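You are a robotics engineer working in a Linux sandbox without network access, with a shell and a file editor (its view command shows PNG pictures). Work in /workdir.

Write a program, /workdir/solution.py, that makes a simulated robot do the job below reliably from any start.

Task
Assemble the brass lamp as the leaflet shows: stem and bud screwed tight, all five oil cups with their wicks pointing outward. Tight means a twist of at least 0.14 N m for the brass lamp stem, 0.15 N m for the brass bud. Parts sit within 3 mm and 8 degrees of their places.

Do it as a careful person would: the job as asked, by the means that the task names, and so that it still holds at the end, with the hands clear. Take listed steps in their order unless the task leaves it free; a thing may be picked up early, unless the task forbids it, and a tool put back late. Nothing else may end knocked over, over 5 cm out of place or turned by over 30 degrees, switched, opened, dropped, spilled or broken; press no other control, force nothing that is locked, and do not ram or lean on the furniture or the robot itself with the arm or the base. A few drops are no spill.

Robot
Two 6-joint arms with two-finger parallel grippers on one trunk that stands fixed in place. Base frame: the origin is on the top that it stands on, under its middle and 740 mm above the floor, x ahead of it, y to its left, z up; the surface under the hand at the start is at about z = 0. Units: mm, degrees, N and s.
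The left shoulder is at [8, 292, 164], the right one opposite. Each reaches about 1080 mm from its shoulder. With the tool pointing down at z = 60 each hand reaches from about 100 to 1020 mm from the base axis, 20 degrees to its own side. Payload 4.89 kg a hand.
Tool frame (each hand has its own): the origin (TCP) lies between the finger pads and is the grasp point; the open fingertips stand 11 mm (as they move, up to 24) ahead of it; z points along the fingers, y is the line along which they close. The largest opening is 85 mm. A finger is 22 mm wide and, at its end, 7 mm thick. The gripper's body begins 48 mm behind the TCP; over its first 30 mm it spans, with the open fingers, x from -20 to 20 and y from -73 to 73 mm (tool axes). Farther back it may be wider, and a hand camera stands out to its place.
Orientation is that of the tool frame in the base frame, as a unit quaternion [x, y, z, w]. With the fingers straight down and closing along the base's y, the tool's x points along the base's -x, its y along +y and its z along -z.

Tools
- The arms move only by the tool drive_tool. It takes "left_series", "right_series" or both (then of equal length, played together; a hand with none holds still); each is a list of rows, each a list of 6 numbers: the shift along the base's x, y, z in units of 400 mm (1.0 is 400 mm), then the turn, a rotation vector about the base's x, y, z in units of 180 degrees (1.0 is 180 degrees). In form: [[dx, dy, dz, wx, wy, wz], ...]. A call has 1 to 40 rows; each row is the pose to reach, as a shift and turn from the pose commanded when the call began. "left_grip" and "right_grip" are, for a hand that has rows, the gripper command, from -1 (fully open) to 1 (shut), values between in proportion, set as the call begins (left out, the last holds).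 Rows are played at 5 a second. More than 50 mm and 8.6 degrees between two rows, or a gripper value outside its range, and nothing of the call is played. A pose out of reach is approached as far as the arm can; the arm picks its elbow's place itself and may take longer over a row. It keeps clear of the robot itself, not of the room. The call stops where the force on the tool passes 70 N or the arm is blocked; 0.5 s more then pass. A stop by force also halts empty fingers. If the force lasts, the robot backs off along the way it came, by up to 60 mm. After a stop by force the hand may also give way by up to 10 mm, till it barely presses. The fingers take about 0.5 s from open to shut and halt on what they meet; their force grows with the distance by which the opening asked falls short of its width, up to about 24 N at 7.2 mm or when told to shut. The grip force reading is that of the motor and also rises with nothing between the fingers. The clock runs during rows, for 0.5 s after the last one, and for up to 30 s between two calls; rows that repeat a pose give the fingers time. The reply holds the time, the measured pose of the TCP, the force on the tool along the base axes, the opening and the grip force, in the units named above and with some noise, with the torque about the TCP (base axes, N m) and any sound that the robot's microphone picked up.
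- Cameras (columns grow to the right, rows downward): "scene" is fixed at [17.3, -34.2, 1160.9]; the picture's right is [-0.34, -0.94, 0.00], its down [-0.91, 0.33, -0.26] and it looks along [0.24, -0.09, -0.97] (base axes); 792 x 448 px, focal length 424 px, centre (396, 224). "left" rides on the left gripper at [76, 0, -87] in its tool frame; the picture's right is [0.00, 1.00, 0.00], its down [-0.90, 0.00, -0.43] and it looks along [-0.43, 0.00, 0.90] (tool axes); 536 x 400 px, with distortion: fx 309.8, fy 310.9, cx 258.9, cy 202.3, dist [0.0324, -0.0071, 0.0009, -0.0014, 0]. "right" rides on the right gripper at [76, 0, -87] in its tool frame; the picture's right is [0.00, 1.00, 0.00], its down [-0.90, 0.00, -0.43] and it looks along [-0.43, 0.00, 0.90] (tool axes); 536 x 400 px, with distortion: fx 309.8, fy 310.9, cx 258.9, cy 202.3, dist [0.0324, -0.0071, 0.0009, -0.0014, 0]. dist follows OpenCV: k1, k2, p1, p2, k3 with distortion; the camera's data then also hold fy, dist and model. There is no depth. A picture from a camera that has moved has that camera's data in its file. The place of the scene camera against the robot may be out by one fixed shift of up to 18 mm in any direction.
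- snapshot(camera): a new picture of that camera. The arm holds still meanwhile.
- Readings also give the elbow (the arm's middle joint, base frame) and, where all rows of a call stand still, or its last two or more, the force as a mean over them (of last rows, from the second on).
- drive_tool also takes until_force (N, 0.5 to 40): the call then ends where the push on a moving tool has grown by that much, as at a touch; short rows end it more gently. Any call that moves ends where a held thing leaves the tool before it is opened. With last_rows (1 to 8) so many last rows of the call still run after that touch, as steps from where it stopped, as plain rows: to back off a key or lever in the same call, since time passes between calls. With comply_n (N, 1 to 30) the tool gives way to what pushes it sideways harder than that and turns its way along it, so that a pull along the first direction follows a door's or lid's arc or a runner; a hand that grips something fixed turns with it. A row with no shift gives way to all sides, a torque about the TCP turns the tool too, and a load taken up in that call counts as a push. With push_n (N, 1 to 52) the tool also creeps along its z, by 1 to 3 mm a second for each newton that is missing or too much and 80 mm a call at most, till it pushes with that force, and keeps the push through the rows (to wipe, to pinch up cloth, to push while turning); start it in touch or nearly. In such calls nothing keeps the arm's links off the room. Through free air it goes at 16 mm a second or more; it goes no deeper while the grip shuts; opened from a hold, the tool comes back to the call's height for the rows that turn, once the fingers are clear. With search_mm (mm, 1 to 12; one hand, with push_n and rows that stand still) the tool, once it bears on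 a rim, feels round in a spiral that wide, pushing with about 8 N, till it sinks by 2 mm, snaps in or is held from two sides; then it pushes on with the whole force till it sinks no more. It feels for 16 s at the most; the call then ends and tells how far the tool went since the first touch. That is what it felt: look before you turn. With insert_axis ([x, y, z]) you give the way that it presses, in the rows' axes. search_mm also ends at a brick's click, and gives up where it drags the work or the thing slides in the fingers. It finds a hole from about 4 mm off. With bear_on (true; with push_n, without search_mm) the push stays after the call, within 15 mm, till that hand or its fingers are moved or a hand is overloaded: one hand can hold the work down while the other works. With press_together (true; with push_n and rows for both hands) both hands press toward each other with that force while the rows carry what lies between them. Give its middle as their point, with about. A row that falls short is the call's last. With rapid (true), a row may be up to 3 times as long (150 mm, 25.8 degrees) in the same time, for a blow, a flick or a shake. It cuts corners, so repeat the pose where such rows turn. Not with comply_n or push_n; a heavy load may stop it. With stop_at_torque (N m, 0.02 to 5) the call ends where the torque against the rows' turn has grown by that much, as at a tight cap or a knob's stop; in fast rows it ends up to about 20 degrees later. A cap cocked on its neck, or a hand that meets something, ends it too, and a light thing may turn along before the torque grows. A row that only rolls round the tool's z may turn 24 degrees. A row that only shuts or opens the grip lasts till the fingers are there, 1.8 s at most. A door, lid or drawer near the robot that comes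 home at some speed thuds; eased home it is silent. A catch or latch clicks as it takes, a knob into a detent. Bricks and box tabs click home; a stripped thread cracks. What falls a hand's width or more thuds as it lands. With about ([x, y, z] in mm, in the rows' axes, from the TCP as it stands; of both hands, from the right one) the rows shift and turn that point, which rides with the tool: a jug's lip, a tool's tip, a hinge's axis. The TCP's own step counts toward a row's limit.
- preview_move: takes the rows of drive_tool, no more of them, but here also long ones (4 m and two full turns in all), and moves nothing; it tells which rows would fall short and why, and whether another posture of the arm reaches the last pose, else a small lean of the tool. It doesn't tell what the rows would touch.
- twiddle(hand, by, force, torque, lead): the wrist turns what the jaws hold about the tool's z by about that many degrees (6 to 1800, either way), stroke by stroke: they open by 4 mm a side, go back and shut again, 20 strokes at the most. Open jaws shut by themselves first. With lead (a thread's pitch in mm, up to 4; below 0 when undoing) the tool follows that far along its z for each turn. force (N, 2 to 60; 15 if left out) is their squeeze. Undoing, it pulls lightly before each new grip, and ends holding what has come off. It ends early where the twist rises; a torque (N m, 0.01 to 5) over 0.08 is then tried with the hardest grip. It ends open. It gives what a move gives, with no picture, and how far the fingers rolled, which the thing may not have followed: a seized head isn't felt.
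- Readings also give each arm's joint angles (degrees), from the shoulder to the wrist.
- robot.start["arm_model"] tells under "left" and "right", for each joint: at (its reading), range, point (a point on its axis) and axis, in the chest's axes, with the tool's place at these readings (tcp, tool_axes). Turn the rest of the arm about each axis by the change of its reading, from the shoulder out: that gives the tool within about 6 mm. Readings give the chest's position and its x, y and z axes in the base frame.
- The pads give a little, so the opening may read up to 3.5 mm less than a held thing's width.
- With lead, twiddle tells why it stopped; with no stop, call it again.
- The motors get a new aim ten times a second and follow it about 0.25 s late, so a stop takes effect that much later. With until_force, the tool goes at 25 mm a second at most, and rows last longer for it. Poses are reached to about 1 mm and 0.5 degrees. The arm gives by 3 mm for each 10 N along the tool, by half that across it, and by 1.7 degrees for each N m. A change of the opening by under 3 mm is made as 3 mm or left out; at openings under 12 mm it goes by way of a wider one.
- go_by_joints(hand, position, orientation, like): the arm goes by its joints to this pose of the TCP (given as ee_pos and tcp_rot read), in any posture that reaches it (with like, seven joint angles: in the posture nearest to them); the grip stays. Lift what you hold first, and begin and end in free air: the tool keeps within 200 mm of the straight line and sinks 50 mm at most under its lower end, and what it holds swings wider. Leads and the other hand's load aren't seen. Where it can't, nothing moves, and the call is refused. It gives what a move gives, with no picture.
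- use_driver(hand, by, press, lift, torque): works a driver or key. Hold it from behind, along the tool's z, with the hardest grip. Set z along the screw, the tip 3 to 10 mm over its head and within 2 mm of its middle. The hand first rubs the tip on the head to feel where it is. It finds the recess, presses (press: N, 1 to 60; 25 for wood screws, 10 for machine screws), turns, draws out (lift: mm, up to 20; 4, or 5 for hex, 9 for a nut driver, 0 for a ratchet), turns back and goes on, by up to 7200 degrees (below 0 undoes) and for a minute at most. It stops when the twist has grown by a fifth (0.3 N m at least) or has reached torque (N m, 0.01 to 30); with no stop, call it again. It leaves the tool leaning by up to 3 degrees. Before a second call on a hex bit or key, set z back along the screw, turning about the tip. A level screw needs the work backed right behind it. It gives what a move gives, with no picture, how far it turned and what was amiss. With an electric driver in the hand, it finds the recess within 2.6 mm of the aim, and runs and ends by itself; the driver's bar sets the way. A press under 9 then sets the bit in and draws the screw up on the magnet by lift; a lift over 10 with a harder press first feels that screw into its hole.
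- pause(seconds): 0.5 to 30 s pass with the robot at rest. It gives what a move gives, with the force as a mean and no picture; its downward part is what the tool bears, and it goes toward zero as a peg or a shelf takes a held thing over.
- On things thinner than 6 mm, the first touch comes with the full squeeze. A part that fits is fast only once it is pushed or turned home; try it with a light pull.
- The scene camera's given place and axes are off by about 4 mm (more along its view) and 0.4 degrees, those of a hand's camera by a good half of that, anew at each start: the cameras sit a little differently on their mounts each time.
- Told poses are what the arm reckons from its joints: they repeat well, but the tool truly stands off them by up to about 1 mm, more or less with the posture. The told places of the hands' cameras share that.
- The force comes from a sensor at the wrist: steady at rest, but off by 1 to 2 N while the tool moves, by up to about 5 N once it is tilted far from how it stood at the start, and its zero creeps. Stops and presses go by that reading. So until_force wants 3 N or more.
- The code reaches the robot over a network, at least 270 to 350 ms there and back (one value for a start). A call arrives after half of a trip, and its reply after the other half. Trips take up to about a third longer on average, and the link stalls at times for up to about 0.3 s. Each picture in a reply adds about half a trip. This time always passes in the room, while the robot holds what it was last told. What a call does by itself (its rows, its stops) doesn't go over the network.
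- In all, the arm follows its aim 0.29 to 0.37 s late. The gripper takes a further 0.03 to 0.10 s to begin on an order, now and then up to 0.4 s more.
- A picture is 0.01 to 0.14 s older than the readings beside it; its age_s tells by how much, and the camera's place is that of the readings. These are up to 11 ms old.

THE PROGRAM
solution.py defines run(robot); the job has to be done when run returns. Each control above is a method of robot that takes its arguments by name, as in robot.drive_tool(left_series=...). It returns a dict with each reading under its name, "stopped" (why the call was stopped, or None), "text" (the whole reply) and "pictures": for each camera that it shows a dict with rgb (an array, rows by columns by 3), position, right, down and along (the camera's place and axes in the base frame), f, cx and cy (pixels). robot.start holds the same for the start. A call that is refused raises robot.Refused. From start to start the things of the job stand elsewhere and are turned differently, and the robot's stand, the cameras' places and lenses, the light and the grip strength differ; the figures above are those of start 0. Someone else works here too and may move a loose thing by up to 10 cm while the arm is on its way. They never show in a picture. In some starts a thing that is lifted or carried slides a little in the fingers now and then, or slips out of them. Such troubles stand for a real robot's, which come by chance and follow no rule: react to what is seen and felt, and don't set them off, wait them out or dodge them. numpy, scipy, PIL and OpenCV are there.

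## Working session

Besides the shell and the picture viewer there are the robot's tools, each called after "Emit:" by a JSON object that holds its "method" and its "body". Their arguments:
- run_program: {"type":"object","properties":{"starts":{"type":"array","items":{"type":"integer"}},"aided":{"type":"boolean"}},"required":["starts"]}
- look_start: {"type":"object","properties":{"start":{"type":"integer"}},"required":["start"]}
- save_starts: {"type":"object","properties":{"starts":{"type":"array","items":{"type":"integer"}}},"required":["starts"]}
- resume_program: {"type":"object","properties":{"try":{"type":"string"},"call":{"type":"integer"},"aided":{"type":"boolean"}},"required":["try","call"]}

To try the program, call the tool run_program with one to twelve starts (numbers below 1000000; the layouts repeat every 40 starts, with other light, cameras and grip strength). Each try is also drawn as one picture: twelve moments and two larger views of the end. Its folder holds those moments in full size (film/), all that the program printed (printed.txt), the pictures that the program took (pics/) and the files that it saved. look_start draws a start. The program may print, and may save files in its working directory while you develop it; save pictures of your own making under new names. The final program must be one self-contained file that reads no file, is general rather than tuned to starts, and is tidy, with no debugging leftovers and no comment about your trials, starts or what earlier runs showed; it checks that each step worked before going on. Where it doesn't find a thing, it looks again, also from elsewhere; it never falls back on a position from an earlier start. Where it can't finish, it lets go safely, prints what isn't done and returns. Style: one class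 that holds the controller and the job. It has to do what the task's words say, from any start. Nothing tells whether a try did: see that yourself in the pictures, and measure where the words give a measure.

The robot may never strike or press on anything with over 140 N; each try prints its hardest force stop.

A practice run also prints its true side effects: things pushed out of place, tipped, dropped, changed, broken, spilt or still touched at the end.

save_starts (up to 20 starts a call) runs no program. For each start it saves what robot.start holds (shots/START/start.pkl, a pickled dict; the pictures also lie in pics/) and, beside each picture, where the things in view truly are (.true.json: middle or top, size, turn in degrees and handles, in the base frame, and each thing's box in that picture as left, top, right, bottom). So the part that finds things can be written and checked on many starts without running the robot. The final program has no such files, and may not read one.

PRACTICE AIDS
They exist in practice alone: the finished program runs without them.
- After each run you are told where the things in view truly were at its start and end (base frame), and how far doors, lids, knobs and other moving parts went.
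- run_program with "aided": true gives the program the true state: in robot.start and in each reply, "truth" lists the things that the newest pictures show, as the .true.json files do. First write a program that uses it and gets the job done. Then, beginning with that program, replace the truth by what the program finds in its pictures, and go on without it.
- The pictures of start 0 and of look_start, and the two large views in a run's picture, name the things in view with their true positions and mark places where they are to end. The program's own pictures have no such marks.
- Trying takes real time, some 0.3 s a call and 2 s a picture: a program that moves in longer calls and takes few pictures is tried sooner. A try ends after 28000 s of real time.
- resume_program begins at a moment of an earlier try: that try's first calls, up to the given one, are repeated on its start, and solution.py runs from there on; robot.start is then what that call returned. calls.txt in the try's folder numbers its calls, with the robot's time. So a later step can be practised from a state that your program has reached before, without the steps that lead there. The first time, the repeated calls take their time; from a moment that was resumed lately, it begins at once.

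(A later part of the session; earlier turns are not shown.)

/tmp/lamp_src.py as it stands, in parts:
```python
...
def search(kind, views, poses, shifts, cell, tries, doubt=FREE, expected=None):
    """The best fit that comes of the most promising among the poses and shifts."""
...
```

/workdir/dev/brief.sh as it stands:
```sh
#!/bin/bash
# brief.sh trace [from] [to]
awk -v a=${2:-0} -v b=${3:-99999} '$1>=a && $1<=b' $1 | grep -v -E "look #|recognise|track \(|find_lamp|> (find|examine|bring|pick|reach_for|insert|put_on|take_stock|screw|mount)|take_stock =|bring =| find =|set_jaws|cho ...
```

```bash
cd /workdir && awk '$1>=679 && $1<=876' runs/019_start3/trace.txt | grep -v "play (left" | sed -E 's/ +/ /g' | cut -c1-150
```

```text
 679 117 look #64 left pose[234.2 282.7 118.1] tilt 14
 679 118 recognise () = bud[235.6 280.7 19.7] lean 0.0 yaw 4.9 q 0.45 e 55 <err [ 0.6 -0.3 -0.3]>
 679 118 examine = bud[235.6 280.7 19.7] lean 0.0 yaw 4.9 <err [ 0.6 -0.3 -0.3]>
 679 118 find = bud[235.6 280.7 19.7] lean 0.0 yaw 4.9 <err [ 0.6 -0.3 -0.3]>
 679 118 misfit () = socket 0 aside 332.4 above -127.0 turned 0.0
 679 118 > bring bud[235.6 280.7 19.7] lean 0.0 yaw 4.9 <err [ 0.6 -0.3 -0.3]>
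 679 118 plan () = plan(left sw0 cost 2 pitch 15 w26 op44 lamp_seats)
 679 118 > pick bud[235.6 280.7 19.7] lean 0.0 yaw 4.9 <err [ 0.6 -0.3 -0.3]>, plan(left sw0 cost 2 pitch 15 w26 op44 lamp_seats)
 679 118 > reach_for bud[235.6 280.7 19.7] lean 0.0 yaw 4.9 <err [ 0.6 -0.3 -0.3]>, plan(left sw0 cost 2 pitch 15 w26 op44 lamp_seats), (2,2,2,1,1,1)
 686 118 look #65 left pose[251.8 272.7 109.2] tilt 15
 686 118 fit = bud[235.7 280.6 19.7] lean 0.3 yaw 4.9 q 0.44 e 38 <err [ 0.7 -0.4 -0.3]>
 692 118 reach_for = True
 694 118 set_jaws (left, 0) = None | [238.7, 279.6, 51.7] F [0.2, 0.7, 0.4] op 24.8 
 698 118 pick = True
 698 118 look #66 left pose[247.9 275.3 107.8] tilt 15
 698 118 track () = bud[-5.3 0.7 30.8] lean 163.6 yaw 147.1 q 0.49 e 39
 698 118 > put_on_lamp plan(left sw0 cost 2 pitch 15 w26 op44 lamp_seats)
 698 119 choose_seat () = pose[281.8 -48.4 147. ] tilt 180
 703 119 look #67 left pose[282.7 -51.6 205.8] tilt 16
 703 119 track () = bud[-5.5 0.3 30.7] lean 163.4 yaw 148.5 q 0.33 e 14
 703 119 track () = bud[-14.3 -0.3 22.4] lean 130.1 yaw 133.4 q 0.37 e 18
 703 120 track () = lamp3[282. -48. -0.2] lean 0.1 yaw 35.8 q 0.34 e 358 <err [ 1. -0. -0.2]>
 703 120 find_lamp () = lamp3[282. -48. -0.] lean 0.2 yaw 35.8 q 0.34 e 363 <err [ 1. -0. -0.]>
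 703 120 sight_seat () = pose[284.6 -55.7 172.4] tilt 50
 709 120 look #68 left pose[284.6 -55.5 193.8] tilt 50
 709 121 track () = bud[-12.3 -1.3 22.4] lean 128.2 yaw 135.1 q 0.27 e 9
 709 121 track () = bud[-5.1 0.8 30.5] lean 155.5 yaw 139.7 q 0.50 e 22
 709 122 track () = lamp3[282.2 -48.3 -0.1] lean 0.2 yaw 35.8 q 0.40 e 215 <err [ 1.2 -0.3 -0.1]>
 709 122 sight_seat () = pose[283.8 -56.2 176.8] tilt 24
 709 122 > insert left, pose[283.8 -56.2 176.8] tilt 24
 765 122 insert = False
 767 122 choose_seat () = pose[282.2 -48.3 147. ] tilt 180
 769 122 look #69 left pose[283.6 -55.8 205. ] tilt 24
 769 122 track () = bud[-5. 0. 28.6] lean 160.1 yaw 142.8 q 0.39 e 20
 769 123 track () = lamp3[281.8 -48.9 -0.2] lean 0.1 yaw 35.8 q 0.37 e 369 <err [ 0.8 0.1 -0.2]>
 769 123 find_lamp () = lamp3[281.7 -48.8 -0.2] lean 0.2 yaw 35.8 q 0.38 e 380 <err [ 0.7 0.2 -0.2]>
 769 123 sight_seat () = pose[282.5 -53.8 175.6] tilt 20
 773 123 look #70 left pose[282. -53.6 196.9] tilt 20
 773 123 track () = bud[-5.5 -0. 28.7] lean 159.5 yaw 142.8 q 0.37 e 21
 773 124 track () = bud[-5.6 0. 28.8] lean 159.4 yaw 141.5 q 0.38 e 23
 773 124 track () = lamp3[281.7 -48.7 -0.2] lean 0.2 yaw 35.8 q 0.36 e 375 <err [ 0.7 0.3 -0.2]>
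 773 125 find_lamp () = lamp3[281.7 -48.8 -0.1] lean 0.1 yaw 35.8 q 0.36 e 376 <err [ 0.7 0.2 -0.1]>
 773 125 sight_seat () = pose[282.7 -53.6 175.9] tilt 21
 773 125 > insert left, pose[282.7 -53.6 175.9] tilt 21
 829 125 insert = False
 831 125 choose_seat () = pose[281.7 -48.8 147. ] tilt 180
 833 125 look #71 left pose[281.7 -53.7 203.3] tilt 20
 833 125 track () = bud[-4.9 -0.3 28.7] lean 161.1 yaw 142.9 q 0.40 e 23
 833 126 track () = lamp3[281.9 -48.9 -0.1] lean 0.2 yaw 35.8 q 0.35 e 353 <err [ 0.9 0.1 -0.1]>
 833 126 find_lamp () = lamp3[281.9 -49. 0. ] lean 0.2 yaw 35.8 q 0.35 e 349 <err [0.9 0. 0. ]>
 833 126 sight_seat () = pose[282.9 -53.5 175.7] tilt 19
 837 126 look #72 left pose[282.5 -53.7 196.9] tilt 19
 837 127 track () = bud[-5. -0.3 28.8] lean 160.9 yaw 143.0 q 0.36 e 21
 837 127 track () = bud[-11. 0.4 18.3] lean 127.2 yaw 130.2 q 0.39 e 23
 837 127 track () = lamp3[281.8 -49.1 -0.1] lean 0.2 yaw 35.8 q 0.36 e 378 <err [ 0.8 -0.1 -0.1]>
 837 128 find_lamp () = lamp3[281.8 -49.2 0. ] lean 0.2 yaw 35.8 q 0.36 e 375 <err [ 0.8 -0.2 0. ]>
 837 128 sight_seat () = pose[284.1 -56.8 166.8] tilt 53
 837 128 > insert left, pose[284.1 -56.8 166.8] tilt 53
 843 128 insert = False
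 846 128 choose_seat () = pose[281.8 -49.1 147. ] tilt 180
 847 128 look #73 left pose[283.1 -56.5 194.3] tilt 53
 847 128 track () = bud[-10.3 0.4 17.4] lean 125.8 yaw 129.3 q 0.20 e 3
 847 128 track () = bud[-4.4 0.6 28.9] lean 155.0 yaw 141.1 q 0.50 e 27
 847 129 track () = lamp3[281.8 -48.9 -0.2] lean 0.2 yaw 35.8 q 0.40 e 204 <err [ 0.8 0.1 -0.2]>
 847 129 sight_seat () = pose[283.8 -56.9 175. ] tilt 25
 852 129 look #74 left pose[283.2 -56.6 196.6] tilt 25
 852 129 track () = bud[-4.8 -0. 27.7] lean 158.9 yaw 142.8 q 0.37 e 20
 852 130 track () = bud[-5.2 -0.4 29.5] lean 162.2 yaw 145.4 q 0.37 e 22
 852 130 track () = lamp3[281.9 -49. -0.3] lean 0.2 yaw 35.8 q 0.37 e 357 <err [ 0.9 -0. -0.3]>
 852 130 find_lamp () = lamp3[281.9 -49.1 -0.1] lean 0.2 yaw 35.8 q 0.37 e 352 <err [ 0.9 -0.1 -0.1]>
 852 130 sight_seat () = pose[282.3 -53.2 176.6] tilt 18
 852 130 > insert left, pose[282.3 -53.2 176.6] tilt 18
 864 130 insert = True
 867 130 set_jaws (left, 44) = None | [282.5, -52.8, 183.7] F [0.8, 0.3, 0.6] op 44.0 
 869 130 put_on_lamp = True
 869 130 bring = None
 869 130 > find bud
 869 130 > examine bud[281.6 -48.8 154.2] lean 0.6 yaw -30.2 <truth [282.0, -52.0, 188.0] tilt 11>
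 872 131 look #75 left pose[280.4 -52.2 256.8] tilt 15
 876 131 look #76 left pose[285.7 -50.3 256.5] tilt 14
 876 132 track () = lamp3[281.5 -49.3 -0. ] lean 0.1 yaw 35.8 q 0.38 e 457 <err [ 0.5 -0.3 -0. ]>
 876 132 recognise () = bud[282. -49.2 151.4] lean 0.0 yaw 4.6 q 0.36 e 28 <err [ 1. -0.2 -0.6]>
 876 132 examine = bud[282. -49.2 151.4] lean 0.0 yaw 4.6 <err [ 1. -0.2 -0.6]>
 876 132 find = bud[282. -49.2 151.4] lean 0.0 yaw 4.6 <err [ 1. -0.2 -0.6]>
 876 132 misfit () = socket 0 aside 0.3 above 4.4 turned 0.1
 876 132 > screw bud[282. -49.2 151.4] lean 0.0 yaw 4.6 <err [ 1. -0.2 -0.6]>
 876 132 plan () = plan(left sw0 cost 0 pitch 0 w26 op44 )
 876 132 > reach_for bud[281.5 -49.3 151.4] lean 0.0 yaw 0.0 <err [ 0.5 -0.3 -0.6]>, plan(left sw0 cost 0 pitch 0 w26 op44 ), (0.1,0.1,1,0.7,0.7,1)
```

```bash
cd /workdir && sed -i 's/| sed -E/| sed -E "s\/ es on the row.*\/ touch\/" | uniq -f 3 -w 45 | sed -E/' dev/brief.sh && dev/brief.sh runs/019_start3/trace.txt 1062 | head -90
```

```text
1062 139 play (left, [14]) = False | [213.9, -48.2, 163.9] F [-0.1, 0.6, 0.3] op 41.6 touch
1062 139 insert = True
1072 142 examine = cup[213.5 -47.8 129.8] lean 0.0 yaw 178.1 <err [ 0. 0.3 -0.2] 0>
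1072 142 misfit () = socket 2 aside 0.2 above -0.3 turned 0.7
1072 142 mount = True
1093 144 examine = cup[ 168.4 -261.4 -0.2] lean 0.0 yaw 91.1 <err [ 0.4 0.1 -0.2] 0>
1093 144 misfit () = socket 3 aside 173.5 above -130.2 turned 159.8
1093 146 plan () = plan(left sw0 cost 23 pitch -30 w51 op66 lamp_seats)
1141 148 play (left, [14]) = False | [267.0, 23.1, 171.4] F [-0.1, 1.6, -0.7] op 50.4 touch
1144 148 play (left, [13]) = False | [267.9, 23.7, 171.2] F [0.0, 0.9, -0.2] op 50.4 touch
1147 148 play (left, [12]) = False | [265.9, 22.8, 171.4] F [-0.2, 1.0, 0.3] op 50.4 touch
1150 148 play (left, [13]) = False | [267.4, 24.6, 171.4] F [-0.3, 1.1, -0.1] op 50.4 touch
1154 148 play (left, [13]) = False | [266.4, 21.4, 171.1] F [0.1, 1.4, -0.3] op 50.4 touch
1157 148 play (left, [12]) = False | [265.7, 24.8, 171.4] F [0.2, 1.1, -1.1] op 50.4 touch
1160 148 play (left, [12]) = False | [267.8, 21.8, 171.3] F [0.2, 1.3, -0.2] op 50.4 touch
1164 148 play (left, [12]) = False | [269.0, 24.2, 171.2] F [-0.1, 1.3, -0.9] op 50.4 touch
1167 148 play (left, [13]) = False | [266.9, 25.8, 171.3] F [-0.2, 1.7, -0.7] op 50.4 touch
1170 148 play (left, [12]) = False | [265.4, 24.9, 171.4] F [-0.3, 1.2, -0.6] op 50.4 touch
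1174 148 play (left, [12]) = False | [265.5, 24.8, 171.4] F [-0.4, 0.7, -1.1] op 50.4 touch
1177 148 play (left, [12]) = False | [264.8, 22.5, 171.4] F [-0.3, 1.1, -0.8] op 50.4 touch
1180 149 play (left, [13]) = False | [265.2, 21.6, 171.3] F [-0.3, 1.0, -0.6] op 50.4 touch
1183 149 play (left, [12]) = False | [266.4, 20.5, 171.4] F [0.3, 1.2, -0.4] op 50.4 touch
1187 149 play (left, [13]) = False | [268.4, 21.2, 171.3] F [-0.3, 1.2, -0.8] op 50.4 touch
1190 149 play (left, [12]) = False | [269.3, 23.3, 171.2] F [0.0, 1.0, -1.0] op 50.4 touch
1190 149 insert = False
1206 151 play (left, [13]) = False | [266.9, 23.0, 171.5] F [-0.1, 0.5, -0.6] op 50.4 touch
1209 151 play (left, [12]) = False | [268.7, 23.3, 171.2] F [-0.6, 0.9, -0.8] op 50.4 touch
1212 151 play (left, [12]) = False | [265.0, 23.2, 171.3] F [-0.1, 1.3, -1.0] op 50.4 touch
1215 151 play (left, [12]) = False | [268.4, 24.6, 171.5] F [-0.1, 0.9, -0.4] op 50.4 touch
1219 151 play (left, [12]) = False | [266.1, 21.9, 171.3] F [-0.2, 0.5, -0.3] op 50.4 touch
1222 151 play (left, [12]) = False | [266.2, 24.3, 171.2] F [-0.4, 0.5, -0.6] op 50.4 touch
1225 151 play (left, [13]) = False | [267.7, 22.7, 171.6] F [-0.6, 1.2, -0.4] op 50.4 touch
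1229 151 play (left, [12]) = False | [268.9, 25.1, 171.2] F [-0.2, 1.1, -0.8] op 50.4 touch
1232 151 play (left, [12]) = False | [267.7, 25.1, 171.3] F [-0.1, 1.0, -0.6] op 50.4 touch
1235 151 play (left, [12]) = False | [266.3, 25.7, 171.1] F [-0.3, 0.8, -1.1] op 50.4 touch
1239 151 play (left, [12]) = False | [264.6, 24.3, 171.4] F [0.2, 1.0, -1.1] op 50.4 touch
1242 151 play (left, [12]) = False | [264.4, 23.0, 171.4] F [-0.1, 1.2, -1.0] op 50.4 touch
1245 151 play (left, [12]) = False | [265.6, 21.6, 171.4] F [-0.3, 0.9, -0.1] op 50.4 touch
1248 151 play (left, [12]) = False | [266.6, 20.9, 171.4] F [0.1, 0.4, -0.6] op 50.4 touch
1252 151 play (left, [12]) = False | [268.6, 21.8, 171.2] F [0.2, 0.7, -0.7] op 50.4 touch
1255 151 play (left, [12]) = False | [269.3, 22.4, 171.3] F [-0.4, 1.1, -0.5] op 50.4 touch
1255 151 insert = False
1270 153 play (left, [14]) = False | [267.1, 24.1, 171.3] F [-0.1, 0.5, -0.8] op 50.4 touch
1274 153 play (left, [12]) = False | [268.0, 23.2, 171.4] F [-0.1, 1.0, -0.2] op 50.4 touch
1277 153 play (left, [12]) = False | [265.4, 23.8, 171.4] F [0.4, 0.7, -1.0] op 50.4 touch
1280 153 play (left, [12]) = False | [267.4, 24.5, 171.3] F [0.7, 0.9, -0.3] op 50.4 touch
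1284 153 play (left, [12]) = False | [265.9, 22.7, 171.3] F [-0.2, 0.8, -0.6] op 50.4 touch
1287 153 play (left, [12]) = False | [266.2, 24.7, 171.2] F [0.0, 0.8, -0.6] op 50.4 touch
1290 153 play (left, [12]) = False | [267.6, 22.4, 171.1] F [0.6, 1.0, -0.8] op 50.4 touch
1294 153 play (left, [12]) = False | [269.0, 24.5, 171.2] F [0.0, 1.6, -0.7] op 50.4 touch
1297 153 play (left, [12]) = False | [267.9, 25.7, 171.6] F [0.0, 1.3, -1.0] op 50.4 touch
1300 153 play (left, [12]) = False | [265.7, 26.3, 171.4] F [-0.1, 1.2, -0.6] op 50.4 touch
1303 153 play (left, [12]) = False | [264.1, 24.5, 171.3] F [0.3, 0.8, -1.0] op 50.4 touch
1307 153 play (left, [12]) = False | [264.8, 23.5, 171.2] F [-0.3, 0.5, -0.5] op 50.4 touch
1310 153 play (left, [12]) = False | [264.7, 21.9, 171.2] F [0.6, 1.1, -0.3] op 50.4 touch
1313 153 play (left, [12]) = False | [267.1, 20.6, 171.1] F [0.2, 0.7, -0.3] op 50.4 touch
1316 153 play (left, [12]) = False | [268.5, 22.0, 171.4] F [0.0, 0.7, -0.6] op 50.4 touch
1320 153 play (left, [12]) = False | [269.3, 22.8, 171.2] F [0.3, 1.1, -0.6] op 50.4 touch
1320 153 insert = False
1335 155 play (left, [14]) = False | [266.7, 23.9, 171.2] F [-0.1, 0.5, -0.4] op 50.4 touch
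1339 155 play (left, [12]) = False | [267.7, 23.4, 171.3] F [-0.1, 0.9, -0.9] op 50.4 touch
1342 155 play (left, [12]) = False | [265.2, 23.4, 171.4] F [0.2, 0.9, -0.5] op 50.4 touch
1345 155 play (left, [12]) = False | [267.4, 25.0, 171.3] F [0.0, 0.8, -0.9] op 50.4 touch
1348 155 play (left, [12]) = False | [265.4, 22.2, 171.4] F [-0.2, 0.5, -0.7] op 50.4 touch
1352 155 play (left, [12]) = False | [266.0, 24.5, 171.2] F [-0.3, 1.3, -0.8] op 50.4 touch
1355 155 play (left, [12]) = False | [267.4, 22.9, 171.2] F [-0.5, 0.4, -0.5] op 50.4 touch
1358 155 play (left, [12]) = False | [268.6, 24.7, 171.4] F [0.3, 1.2, -0.5] op 50.4 touch
1362 155 play (left, [12]) = False | [267.5, 26.0, 171.4] F [-0.1, 0.5, -1.2] op 50.4 touch
1365 155 play (left, [13]) = False | [265.3, 25.4, 171.4] F [0.0, 1.1, -0.8] op 50.4 touch
1368 155 play (left, [12]) = False | [265.2, 24.8, 171.3] F [0.2, 0.8, -0.7] op 50.4 touch
1372 155 play (left, [12]) = False | [263.7, 23.2, 171.1] F [0.3, 0.9, -1.1] op 50.4 touch
1375 155 play (left, [12]) = False | [265.0, 21.6, 171.3] F [-0.4, 0.9, -0.5] op 50.4 touch
1378 155 play (left, [12]) = False | [266.9, 21.0, 171.3] F [-0.3, 1.1, -0.7] op 50.4 touch
1381 155 play (left, [12]) = False | [267.9, 22.1, 171.3] F [-0.8, 0.9, -0.6] op 50.4 touch
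1385 155 play (left, [12]) = False | [269.1, 22.6, 171.4] F [-0.4, 1.0, -0.7] op 50.4 touch
1385 155 insert = False
1387 155 > put_down plan(left sw0 cost 23 pitch -30 w51 op66 lamp_seats)
1397 155 play (left, [27]) = False | [410.3, 8.7, 30.2] F [-0.4, 0.5, -1.8] op 50.4 touch
1401 155 put_down = None
1407 157 examine = cup[412.6 4.1 0.2] lean 0.0 yaw 136.1 <err [0.4 0.2 0.2] 0>
1407 157 misfit () = socket 0 aside 76.1 above -130.4 turned 101.5
1407 157 plan () = plan(left sw0 cost 0 pitch 0 w42 op58 lamp_seats)
1441 161 play (left, [14]) = False | [261.3, 16.4, 163.1] F [0.2, 0.6, -0.3] op 41.6 touch
1441 161 insert = True
1451 163 examine = cup[261.5 16.2 129.9] lean 0.0 yaw 107.2 <err [ 0.2 0.5 -0.1] 0>
1451 163 misfit () = socket 1 aside 0.5 above -0.7 turned 0.5
1451 163 mount = True
1461 165 examine = cup[ 330.5 -294.8 9. ] lean 0.0 yaw -179.6 <err [1. 0.2 0. ] 0>
1461 165 misfit () = socket 3 aside 195.2 above -121.5 turned 70.3
1461 165 plan () = plan(left sw0 cost 6 pitch 0 w42 op58 lamp_seats)
```

```bash
cd /workdir && awk '$1>=1093 && $1<=1206' runs/019_start3/trace.txt | grep -v "play (left" | sed -E 's/ +/ /g' | cut -c1-150; ls runs/019_start3 runs/019_start3/pics | head -20; grep -n "" runs/019_start3/calls.txt | awk -F: '$1>0' | grep -E " 11[3-4][0-9]\.[0-9]" | cut -c1-200
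```

```text
1093 142 look #89 left pose[ 164.8 -263.3 105.8] tilt 15
1093 144 recognise () = cup[ 168.4 -261.4 -0.2] lean 0.0 yaw 91.1 q 0.44 e 126 <err [ 0.4 0.1 -0.2] 0>
1093 144 examine = cup[ 168.4 -261.4 -0.2] lean 0.0 yaw 91.1 <err [ 0.4 0.1 -0.2] 0>
1093 144 find = cup[ 168.4 -261.4 -0.2] lean 0.0 yaw 91.1 <err [ 0.4 0.1 -0.2] 0>
1093 144 misfit () = socket 3 aside 173.5 above -130.2 turned 159.8
1093 144 > bring cup[ 168.4 -261.4 -0.2] lean 0.0 yaw 91.1 <err [ 0.4 0.1 -0.2] 0>
1093 146 plan () = plan(left sw0 cost 23 pitch -30 w51 op66 lamp_seats)
1093 146 > pick cup[ 168.4 -261.4 -0.2] lean 0.0 yaw 91.1 <err [ 0.4 0.1 -0.2] 0>, plan(left sw0 cost 23 pitch -30 w51 op66 lamp_seats)
1093 146 > reach_for cup[ 168.4 -261.4 -0.2] lean 0.0 yaw 91.1 <err [ 0.4 0.1 -0.2] 0>, plan(left sw0 cost 23 pitch -30 w51 op66 lamp_seats), (2,2,2,1
1113 146 look #90 left pose[ 202. -254.3 81.6] tilt 30
1113 146 fit = cup[ 168.6 -261.1 -0.5] lean 0.6 yaw 90.7 q 0.37 e 88 <err [ 0.5 0.4 -0.5] -0>
1118 146 reach_for = True
1120 146 set_jaws (left, 0) = None | [170.7, -256.6, 30.3] F [0.1, 0.6, -0.5] op 50.4 
1124 146 pick = True
1124 146 look #91 left pose[ 190.7 -255.1 82.6] tilt 29
1124 146 track () = cup[11.6 4.5 28.4] lean 150.4 yaw -90.3 q 0.53 e 118
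1124 146 > put_on_lamp plan(left sw0 cost 23 pitch -30 w51 op66 lamp_seats)
1124 146 choose_seat () = pose[261.5 16. 130. ] tilt 180
1129 146 look #92 left pose[264. 23.2 240.5] tilt 29
1129 147 track () = cup[10.3 4.7 30.1] lean 151.6 yaw -90.2 q 0.53 e 82
1129 147 track () = lamp5[282.1 -48.9 0. ] lean 0.1 yaw 34.7 q 0.40 e 534 <err [1.1 0.1 0. ]>
1129 147 sight_seat () = pose[265.9 22.5 161.5] tilt 28
1135 147 look #93 left pose[266. 24.2 184.6] tilt 28
1135 148 track () = cup[ 9.7 4.9 30.9] lean 151.6 yaw -90.6 q 0.53 e 68
1135 148 track () = lamp5[282.3 -48.8 0. ] lean 0.2 yaw 34.6 q 0.41 e 469 <err [1.3 0.2 0. ]>
1135 148 sight_seat () = pose[266.9 23.1 161.9] tilt 28
1135 148 > insert left, pose[266.9 23.1 161.9] tilt 28
1190 149 insert = False
1193 149 choose_seat () = pose[262.6 16.1 130.2] tilt 180
1194 149 look #94 left pose[266.6 24.2 242.2] tilt 28
1194 149 track () = cup[ 9.8 4.9 30.7] lean 151.7 yaw -90.9 q 0.51 e 75
1194 150 track () = lamp5[282.3 -48.9 0.1] lean 0.2 yaw 34.7 q 0.40 e 575 <err [1.3 0.1 0.1]>
1194 150 sight_seat () = pose[266.5 23.1 161.8] tilt 28
1200 150 look #95 left pose[267.3 25.4 185.1] tilt 28
1200 150 track () = cup[ 9.5 5. 31.2] lean 151.7 yaw -90.9 q 0.54 e 69
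1200 151 track () = lamp5[282.2 -48.8 0.2] lean 0.2 yaw 34.6 q 0.40 e 458 <err [1.2 0.2 0.2]>
1200 151 sight_seat () = pose[266.9 23.3 162.1] tilt 28
1200 151 > insert left, pose[266.9 23.3 162.1] tilt 28
runs/019_start3:
calls.txt
film
film.png
looks.pkl
pics
printed.txt
solution.py
trace.txt

runs/019_start3/pics:
000_left.json
000_left.png
000_right.json
000_right.png
000_scene.json
000_scene.png
008_left.json
008_left.png
010_left.json
402:402 1131.9 s drive_tool
403:403 1135.4 s drive_tool
404:404 1135.7 s snapshot
405:405 1138.5 s drive_tool
406:406 1140.6 s drive_tool
407:407 1142.0 s drive_tool
408:408 1143.8 s drive_tool
409:409 1145.3 s drive_tool
410:410 1147.1 s drive_tool
411:411 1148.6 s drive_tool
```

```bash
cd /workdir && dev/brief.sh runs/019_start3/trace.txt 1461 | head -60; cat dev/data.py dev/mont.py
```

```text
1461 165 examine = cup[ 330.5 -294.8 9. ] lean 0.0 yaw -179.6 <err [1. 0.2 0. ] 0>
1461 165 misfit () = socket 3 aside 195.2 above -121.5 turned 70.3
1461 165 plan () = plan(left sw0 cost 6 pitch 0 w42 op58 lamp_seats)
1498 169 play (left, [14]) = False | [259.2, -114.4, 176.9] F [-0.7, 1.6, -0.9] op 41.6 touch
1501 169 play (left, [13]) = False | [259.6, -114.1, 177.0] F [-0.9, 0.9, -1.3] op 41.6 touch
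1506 169 play (left, [13]) = False | [258.3, -113.8, 168.0] F [-0.7, 0.7, -0.2] op 41.6 touch
1506 169 insert = True
1516 171 examine = cup[ 258.6 -113.6 129.8] lean 0.0 yaw -109.1 <err [ 0. 0.1 -0.2] 1>
1516 171 misfit () = socket 3 aside 0.6 above 0.1 turned 0.1
1516 171 mount = True
1546 176 examine = cup[ 93.3 -181.4 0.8] lean 0.0 yaw -51.9 <err [0. 0. 0.8] 0>
1546 176 misfit () = socket 4 aside 258.8 above -128.7 turned 14.8
1546 176 plan () = plan(right sw0 cost 4 pitch 15 w42 op58 lamp_seats)
1584 178 play (right, [14]) = False | [334.5, -89.8, 172.1] F [1.9, -0.3, -1.8] op 41.6 touch
1587 178 play (right, [14]) = False | [334.8, -89.2, 172.4] F [0.3, -0.8, -1.5] op 41.6 touch
1590 178 play (right, [14]) = False | [332.3, -89.4, 173.7] F [0.5, -0.8, -0.9] op 41.6 touch
1594 178 play (right, [15]) = False | [334.8, -88.9, 172.5] F [0.3, -1.0, -0.1] op 41.6 touch
1597 178 play (right, [14]) = False | [332.9, -90.5, 173.9] F [-0.1, -0.1, 0.2] op 41.6 touch
1600 178 play (right, [15]) = False | [333.1, -88.2, 173.9] F [0.2, -0.4, 0.1] op 41.6 touch
1604 178 play (right, [15]) = False | [334.7, -90.7, 168.7] F [1.9, 0.2, -1.8] op 41.6 touch
1607 178 play (right, [11]) = False | [335.3, -89.4, 171.8] F [0.5, -1.5, -1.8] op 41.6 touch
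1610 178 play (right, [13]) = False | [334.8, -86.6, 173.8] F [-0.1, -1.1, -0.3] op 41.6 touch
1614 178 play (right, [14]) = False | [332.9, -87.0, 173.7] F [0.2, 0.0, -0.3] op 41.6 touch
1617 178 play (right, [15]) = False | [331.6, -88.9, 173.9] F [0.0, -0.5, -0.1] op 41.6 touch
1621 178 play (right, [14]) = False | [331.2, -89.8, 173.9] F [0.6, -0.5, 0.0] op 41.6 touch
1624 178 play (right, [15]) = False | [332.3, -91.1, 173.9] F [0.4, -0.6, 0.4] op 41.6 touch
1628 178 play (right, [15]) = False | [334.1, -92.5, 173.8] F [0.0, 0.1, -0.1] op 41.6 touch
1632 178 play (right, [15]) = False | [335.1, -90.4, 162.9] F [0.3, -0.6, 0.0] op 41.6 touch
1632 178 insert = True
1642 183 examine = cup[335.8 -92.2 130.2] lean 0.0 yaw -37.0 <err [ 0.4 -0.9 0.2] -0>
1642 183 misfit () = socket 4 aside 0.7 above 0.0 turned 0.7
1642 183 mount = True
1689 187 examine = cup[ 598.3 -347.3 -0.3] lean 0.0 yaw 45.7 <err [ 0.5 -1.1 -0.3] 1>
1689 187 misfit () = socket 0 aside 424.7 above -130.5 turned 11.4
1689 188 plan () = plan(right sw0 cost 1 pitch 0 w42 op58 lamp_seats)
1724 191 play (right, [14]) = False | [335.4, -12.2, 174.4] F [0.0, -1.3, -0.5] op 41.6 touch
1728 191 play (right, [10]) = False | [336.6, -12.0, 173.4] F [0.0, -1.0, -1.1] op 41.6 touch
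1728 191 insert = True
1738 196 examine = None
1810 215 examine = cup[337.5 -11. 129.7] lean 0.0 yaw 34.3 <err [ 0.2 0.6 -0.3] -1>
1810 215 misfit () = socket 0 aside 0.4 above 0.1 turned 0.3
1810 215 mount = True
1810 215 > inspect 
1823 224 inspect = None
import pickle,cv2,numpy as np,glob,os
def load(run):
    if os.path.exists(f'/workdir/runs/{run}/looks.pkl'):
        f=open(f'/workdir/runs/{run}/looks.pkl','rb'); L=[]
        while True:
            try: L.append(pickle.load(f))
            except EOFError: break
        d=dict(log=L)
    else: d=pickle.load(open(f'/workdir/runs/{run}/log.pkl','rb'))
    for e in d['log']:
        if 'pic' in e and e['pic']['rgb'].ndim<3: e['pic']['rgb']=cv2.imdecode(e['pic']['rgb'],1)
    return d
import sys,cv2,numpy as np
def mont(ims,cols,out,scale=1.0,labels=None):
    a=[]
    for i,im in enumerate(ims):
        im=cv2.resize(im,None,fx=scale,fy=scale,interpolation=cv2.INTER_CUBIC if scale>=1 else cv2.INTER_AREA)
        if labels: cv2.putText(im,str(labels[i]),(4,16),0,0.55,(255,0,255),2)
        a.append(im)
    h=max(i.shape[0] for i in a);w=max(i.shape[1] for i in a)
    a=[cv2.copyMakeBorder(i,0,h-i.shape[0],0,w-i.shape[1],cv2.BORDER_CONSTANT) for i in a]
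    while len(a)%cols: a.append(np.zeros_like(a[0]))
    cv2.imwrite(out,np.vstack([np.hstack(a[r:r+cols]) for r in range(0,len(a),cols)]))
if __name__=='__main__':
    out,cols,scale,rot=sys.argv[1],int(sys.argv[2]),float(sys.argv[3]),int(sys.argv[4])
    ims=[cv2.imread(f) for f in sys.argv[5:]]
    if rot: ims=[cv2.rotate(i,cv2.ROTATE_180) for i in ims]
    mont(ims,cols,out,scale,[f.split('/')[-1][:-4] for f in sys.argv[5:]])
```

```bash
cd /workdir && cat > dev/brief.py <<'E'
import sys,re
f=sys.argv[1]; a=float(sys.argv[2]) if len(sys.argv)>2 else 0; b=float(sys.argv[3]) if len(sys.argv)>3 else 1e9
if not f.endswith('.txt'): f='/workdir/runs/%s/trace.txt'%f
skip=re.compile(r"look #|recognise|track \(|find_lamp|> (find|examine|bring|pick|reach_for|insert|put_on|take_stock|screw|mount|put_down|calib|survey)|take_stock =|bring =| find =|set_jaws|choose_seat \(\) = pose|sight_seat \(\) = pose|reach_for = True|pick = True|fit =|route \(|put_on_lamp = True|twiddle .*False|put_down =|calibrate = True|survey = True")
out=[];touch=[];fails=0
for l in open(f):
    w=l.split()
    try: t=float(w[0])
    except: print(l.rstrip()[:150]); continue
    if not a<=t<=b or skip.search(l): continue
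    if w[2]=='play' and 'row\'s line' in l:
        touch.append(re.search(r'\| \[.*?, .*?, (.*?)\]',l).group(1)); continue
    if w[2] in('play','travel'):
        fails+=1
        if fails>2: continue
    elif fails:
        if fails>2: print('   ... %d failed moves'%fails)
        fails=0
    s=' '.join([w[0]]+w[2:]).replace('[ ','[').replace(' () =',':').replace('lean ','L').replace(' yaw ',' Y')
    if touch: s+='  touch '+' '.join(touch[:6])+(' ..%d'%len(touch) if len(touch)>6 else ''); touch=[]
    if w[2]=='twiddle': s='%s twiddle %s'%(w[0],w[-1])
    print(s[:130])
E
python3 dev/brief.py 019_start9 | head -120
```

```text
118 examine = stem[250.5 142.4 20.1] L0.0 Y1.8 <err [0.5 0.4 0.1]>
118 misfit: socket 0 aside 163.3 above -15.9 turned 0.0
118 plan: plan(right sw0 cost 2 pitch 15 w30 op48 lamp_seats)
151 insert = True  touch 113.2
162 examine = stem[293.9 -15.5 41.2] L0.1 Y-2.0 <err [-0.1 -0.5 0.2]>
162 misfit: socket 0 aside 0.1 above 5.1 turned 0.1
162 plan: plan(right sw0 cost 7 pitch 0 w30 op48 )
285 twiddle 532.0
297 twiddle 0.0
302 screw = True
308 examine = stem[293.2 -15.5 36.1] L0.1 Y-1.5 <err [0.2 0.5 0.1]>
308 misfit: socket 0 aside 0.0 above 0.1 turned 0.1
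308 mount = True
308 travel (right, pose[-29. -170. 221.3] tilt 23, 85.0) = False | [288.3, -5.3, 205.2] F [-1.3, -0.7, 0.0] op 85.3
342 travel (left, pose[409.5 286. 612.8] tilt 0) = False | [418.4, -368.5, 222.4] F [0.4, 0.8, -0.3] op 85.3
   ... 183 failed moves
427 survey = False
427 travel (left, pose[162.2 -99.6 223. ] tilt 23, 85.0) = False | [387.8, -356.1, 343.4] F [1.2, 0.3, -0.8] op 85.3
427 travel (left, pose[409.5 286. 612.8] tilt 0) = False | [387.8, -356.1, 343.4] F [1.2, 0.3, -0.8] op 85.3
   ... 27 failed moves
507 examine = bracket[375.7 221. 19.7] L0.1 Y39.8 <err [0.3 0.5 -0.3] -0>
507 misfit: socket 0 aside 250.3 above -101.1 turned 0.1
507 plan: plan(right sw0 cost 0 pitch 0 w30 op48 lamp_seats)
543 insert = True  touch 158.4
554 examine = bracket[293.2 -16. 121. ] L0.1 Y36.0 <err [-0.2 -0. -0. ] 0>
554 misfit: socket 0 aside 0.4 above -0.1 turned 0.1
554 mount = True
670 examine = bud[241.5 252.4 19.1] L0.0 Y11.1 <err [-1.5 0.4 -0.9]>
670 misfit: socket 0 aside 272.9 above -128.3 turned 0.1
670 plan: plan(left sw0 cost 2 pitch 15 w26 op44 lamp_seats)
688 play (left, [16]) = False | [357.7, 165.0, 305.2] F [0.3, -1.0, 0.8] op 0.0 e tool; the commanded pose is now the measured one
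688 travel (left, pose[300. -17.4 207.2] tilt 23) = False | [357.7, 165.0, 305.2] F [0.3, -1.0, 0.8] op 0.0 e tool; the commanded 
694 examine = None
772 examine = bud[481.3 -92.4 11.9] L87.1 Y-70.3 <truth [459.0, -97.0, 13.0] tilt 88>
772 misfit: socket 0 aside 203.1 above -134.8 turned 87.2
772 plan: None
772 plan: None
781 examine = bud[481.4 -92.5 12. ] L87.6 Y-65.6 <truth [459.0, -97.0, 13.0] tilt 88>
781 misfit: socket 0 aside 203.2 above -134.7 turned 87.6
781 plan: None
781 plan: None
790 examine = bud[481.5 -92.6 11.8] L87.9 Y-69.1 <truth [459.0, -97.0, 13.0] tilt 88>
790 misfit: socket 0 aside 203.3 above -134.9 turned 87.9
790 plan: None
790 plan: None
799 examine = bud[481.4 -92.6 11.8] L87.0 Y-66.9 <truth [459.0, -97.0, 13.0] tilt 88>
799 misfit: socket 0 aside 203.2 above -134.9 turned 87.0
799 plan: None
799 plan: None
807 examine = bud[481.2 -92.6 11.9] L87.4 Y-62.3 <truth [459.0, -97.0, 13.0] tilt 88>
807 misfit: socket 0 aside 203.1 above -134.8 turned 87.4
807 plan: None
807 plan: None
816 examine = bud[481.2 -92.7 12.1] L87.8 Y-65.9 <truth [459.0, -97.0, 13.0] tilt 88>
816 misfit: socket 0 aside 203.2 above -134.6 turned 87.8
816 plan: None
816 plan: None
825 examine = bud[481.3 -92.9 12.4] L88.5 Y-70.0 <truth [459.0, -97.0, 13.0] tilt 88>
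825 misfit: socket 0 aside 203.3 above -134.3 turned 88.5
825 plan: None
825 plan: None
834 examine = bud[481.3 -92.7 11.9] L87.6 Y-71.1 <truth [459.0, -97.0, 13.0] tilt 88>
834 misfit: socket 0 aside 203.2 above -134.8 turned 87.7
834 plan: None
834 plan: None
842 examine = bud[481.4 -92.4 11.7] L87.5 Y-70.6 <truth [459.0, -97.0, 13.0] tilt 88>
842 misfit: socket 0 aside 203.1 above -135.0 turned 87.5
842 plan: None
842 plan: None
851 examine = bud[481.3 -92.4 11.8] L87.5 Y-74.5 <truth [459.0, -97.0, 13.0] tilt 88>
851 misfit: socket 0 aside 203.1 above -134.9 turned 87.5
851 plan: None
851 plan: None
860 examine = bud[481.5 -92.6 11.8] L87.5 Y-69.4 <truth [459.0, -97.0, 13.0] tilt 88>
860 misfit: socket 0 aside 203.3 above -134.9 turned 87.5
860 plan: None
860 plan: None
868 examine = bud[481.4 -92.5 11.5] L87.2 Y-69.9 <truth [459.0, -97.0, 13.0] tilt 88>
868 misfit: socket 0 aside 203.2 above -135.2 turned 87.2
868 plan: None
868 plan: None
877 examine = bud[481.5 -92.5 12. ] L87.6 Y-70.5 <truth [459.0, -97.0, 13.0] tilt 88>
877 misfit: socket 0 aside 203.4 above -134.7 turned 87.6
877 plan: None
877 plan: None
877 mount = False
```

```bash
cd /workdir && python3 dev/brief.py 019_start22 | head -130
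```

```text
122 examine = stem[228.6 112.8 20.4] L0.0 Y-0.5 <err [0.6 -0.2 0.4]>
122 misfit: socket 0 aside 266.7 above -15.7 turned 0.1
122 plan: plan(right sw0 cost 2 pitch -15 w30 op48 lamp_seats)
153 insert = True  touch 112.7
163 examine = stem[268.6 -151.2 41.5] L0.0 Y1.0 <err [0.6 -0.2 0.5]>
163 misfit: socket 0 aside 0.2 above 5.4 turned 0.1
163 plan: plan(right sw0 cost 7 pitch 0 w30 op48 )
290 twiddle 532.0
302 twiddle 0.0
306 screw = True
313 examine = stem[265.6 -152. 36.1] L0.1 Y-0.0 <err [0.6 0. 0.1]>
313 misfit: socket 0 aside 0.1 above 0.1 turned 0.1
313 mount = True
346 travel (left, pose[409.5 286. 612.9] tilt 0) = False | [409.7, -331.0, 223.0] F [0.2, 0.0, 0.1] op 85.2
351 travel (left, pose[409.5 286. 612.9] tilt 0) = False | [398.5, -331.0, 279.8] F [0.0, -0.7, 0.0] op 85.2
   ... 165 failed moves
459 survey = False
459 travel (left, pose[189. -169.1 221.9] tilt 23, 85.0) = False | [215.5, -282.9, 677.8] F [0.6, 0.0, -0.4] op 85.2
535 examine = bracket[347.9 200.3 19.8] L0.1 Y44.0 <err [0.6 -0.6 -0.2] -0>
535 misfit: socket 0 aside 361.4 above -101.4 turned 0.2
535 plan: plan(right sw0 cost 0 pitch 0 w30 op48 lamp_seats)
583 insert = True  touch 168.9 170.1 168.9 159.1
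593 examine = bracket[265.4 -151.5 121.1] L0.1 Y33.6 <err [-0. -0.2 0.1] -0>
593 misfit: socket 0 aside 0.8 above 0.2 turned 0.1
593 mount = True
606 examine = bud[213.5 221.7 20.6] L0.0 Y3.2 <err [1.5 -0.3 0.6]>
606 misfit: socket 0 aside 377.5 above -126.2 turned 0.0
606 plan: plan(right sw0 cost 2 pitch 0 w26 op44 lamp_seats)
637 insert = True  touch 185.9
647 examine = bud[265.2 -152.4 152.4] L0.0 Y-0.9 <err [0.2 -0.4 0.4]>
647 misfit: socket 0 aside 0.8 above 5.3 turned 0.3
647 plan: plan(right sw0 cost 0 pitch 0 w26 op44 )
767 twiddle 558.0
779 twiddle 0.0
783 screw = True
789 examine = bud[265.2 -152.4 147.3] L0.0 Y7.5 <err [0.2 -0.4 0.3]>
789 misfit: socket 0 aside 0.6 above 0.1 turned 0.3
789 mount = True
800 examine = cup[437. -225.4 -0.1] L0.0 Y-47.9 <err [1. -0.7 -0.1] 0>
800 misfit: socket 4 aside 122.2 above -130.4 turned 9.7
800 plan: plan(right sw0 cost 1 pitch 0 w42 op58 lamp_seats)
834 insert = True  touch 163.8
845 examine = cup[318.8 -193.9 129.9] L0.0 Y-38.3 <err [0.3 -0.7 -0.1] 1>
845 misfit: socket 4 aside 0.3 above -0.6 turned 0.2
845 mount = True
857 examine = cup[55.9 -237.4 -0.4] L0.0 Y-150.6 <err [0.9 0.4 -0.4] 0>
857 misfit: socket 2 aside 166.4 above -130.7 turned 31.7
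857 plan: plan(left sw1 cost 23 pitch 0 w42 op58 lamp_seats)
902 insert = True  touch 164.2
923 examine = cup[240.6 -214.5 130. ] L0.0 Y-109.7 <err [0. 0.3 -0. ] 1>
923 misfit: socket 3 aside 1.0 above -0.4 turned 0.4
923 mount = True
932 examine = cup[332.6 -393.1 8.8] L0.0 Y-178.4 <err [0.1 0.9 -0.2] 1>
932 misfit: socket 2 aside 279.3 above -121.5 turned 3.6
932 plan: plan(left sw0 cost 7 pitch 0 w42 op58 lamp_seats)
966 insert = True  touch 168.8
976 examine = cup[197.2 -149.2 129.5] L0.0 Y177.4 <err [0.7 -0. -0.5] -1>
976 misfit: socket 2 aside 0.7 above 0.2 turned 0.6
976 mount = True
995 examine = cup[189.3 -476. 0.8] L47.3 Y66.5 <truth [181.0, -472.0, 14.0] tilt 47>
995 misfit: socket 0 aside 385.6 above -128.7 turned 52.4
995 plan: None
995 plan: plan(right sw0 cost 137 pitch 90 w42 op51 table_seats)
1016 play (right, [14]) = False | [182.0, -473.0, 41.8] F [2.1, 0.6, -0.3] op 42.0
1022 pick = False
1032 examine = cup[190. -477.2 1.9] L47.3 Y65.8 <truth [180.0, -473.0, 14.0] tilt 47>
1032 misfit: socket 0 aside 386.4 above -127.5 turned 52.1
1032 plan: None
1032 plan: plan(left sw0 cost 133 pitch -75 w42 op51 table_seats)
1056 play (left, [14]) = False | [179.1, -473.3, 47.1] F [0.7, -0.6, -1.1] op 42.0
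1063 pick = False
1064 travel (left, pose[409.5 286. 612.9] tilt 0) = False | [236.9, -454.8, 140.5] F [0.9, -0.5, -0.9] op 85.2
1069 travel (left, pose[409.5 286. 612.9] tilt 0) = False | [250.7, -450.1, 197.2] F [1.1, -0.2, -0.6] op 85.2
   ... 5 failed moves
1075 examine = cup[188.1 -475.2 1.4] L42.6 Y-160.0 <truth [180.0, -473.0, 14.0] tilt 47>
1075 misfit: socket 0 aside 385.2 above -128.0 turned 162.6
1075 plan: None
1075 plan: plan(right sw0 cost 91 pitch 75 w42 op51 table_seats)
1092 reach_for = False
1092 pick = False
1102 examine = cup[189.5 -477.3 1.6] L47.4 Y65.9 <truth [180.0, -473.0, 14.0] tilt 47>
1102 misfit: socket 0 aside 386.7 above -127.8 turned 52.2
1102 plan: None
1102 plan: plan(left sw0 cost 138 pitch 90 w42 op51 table_seats)
1125 play (left, [14]) = False | [181.6, -472.6, 42.1] F [1.1, 0.1, -1.4] op 42.0
1132 pick = False
1137 travel (left, pose[409.5 286. 612.9] tilt 0) = False | [224.3, -435.0, 141.5] F [0.9, -0.7, -0.7] op 85.2
1141 travel (left, pose[409.5 286. 612.9] tilt 0) = False | [235.1, -426.0, 198.3] F [0.9, -0.5, -0.5] op 85.2
   ... 3 failed moves
1151 examine = cup[188.5 -475.1 1.1] L46.6 Y65.5 <truth [180.0, -472.0, 14.0] tilt 47>
1151 misfit: socket 0 aside 384.9 above -128.4 turned 51.5
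1151 plan: None
1151 plan: plan(left sw0 cost 182 pitch -60 w42 op58 table_seats)
1159 play (left, [16]) = False | [181.6, -464.9, 76.0] F [1.3, -0.5, 0.1] op 58.5
1161 reach_for = False
1161 pick = False
1176 examine = cup[496.5 -440.4 -1.3] L0.1 Y-158.1 <err [1.3 -1.1 -1.3] 1>
1176 misfit: socket 0 aside 370.4 above -130.7 turned 168.0
1176 plan: plan(right sw0 cost 1 pitch 0 w42 op58 lamp_seats)
1214 insert = True  touch 162.3
1224 examine = cup[247. -86.4 130. ] L0.0 Y105.5 <err [0.8 -0.1 -0. ] -0>
1224 misfit: socket 1 aside 0.3 above 0.5 turned 0.3
1224 mount = True
1237 examine = cup[188.9 -476.2 1.6] L47.3 Y65.0 <truth [180.0, -472.0, 14.0] tilt 47>
1237 misfit: socket 0 aside 385.6 above -127.8 turned 51.8
1237 plan: None
1237 plan: plan(right sw0 cost 196 pitch 90 w42 op51 table_seats)
1258 play (right, [14]) = False | [181.0, -471.5, 40.9] F [2.2, 1.2, -0.8] op 42.0
1264 pick = False
1274 examine = cup[188.7 -476.2 1.2] L47.3 Y64.2 <truth [180.0, -472.0, 14.0] tilt 47>
1274 misfit: socket 0 aside 385.7 above -128.3 turned 51.5
1274 plan: None
1274 plan: plan(left sw0 cost 203 pitch 90 w42 op58 table_seats)
1298 play (left, [14]) = False | [180.5, -471.3, 41.5] F [1.4, 0.0, -1.2] op 41.7
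1304 pick = False
1309 travel (left, pose[409.5 286. 612.9] tilt 0) = False | [223.9, -433.6, 141.0] F [1.6, -0.1, -0.4] op 85.2
1314 travel (left, pose[409.5 286. 612.9] tilt 0) = False | [234.8, -424.4, 197.5] F [1.1, 0.2, -0.7] op 85.2
   ... 3 failed moves
1323 examine = cup[189.4 -473.2 1.6] L47.4 Y62.6 <truth [180.0, -470.0, 14.0] tilt 47>
1323 misfit: socket 0 aside 382.7 above -127.9 turned 50.9
1323 plan: None
1323 plan: plan(left sw0 cost 222 pitch -75 w42 op51 table_seats)
1337 play (left, [14]) = False | [178.9, -469.8, 43.5] F [1.3, 0.3, -1.3] op 42.0
1344 pick = False
1345 travel (left, pose[409.5 286. 612.9] tilt 0) = False | [195.3, -465.6, 97.7] F [1.3, -0.1, -0.3] op 85.2
1350 travel (left, pose[409.5 286. 612.9] tilt 0) = False | [208.6, -461.1, 155.0] F [1.2, 0.2, -0.3] op 85.2
   ... 4 failed moves
1357 examine = cup[188.3 -472.3 2.5] L42.7 Y61.2 <truth [180.0, -469.0, 14.0] tilt 47>
1357 misfit: socket 0 aside 382.1 above -127.0 turned 46.9
1357 plan: NoneException ignored on flushing sys.stdout:
BrokenPipeError: [Errno 32] Broken pipe
```

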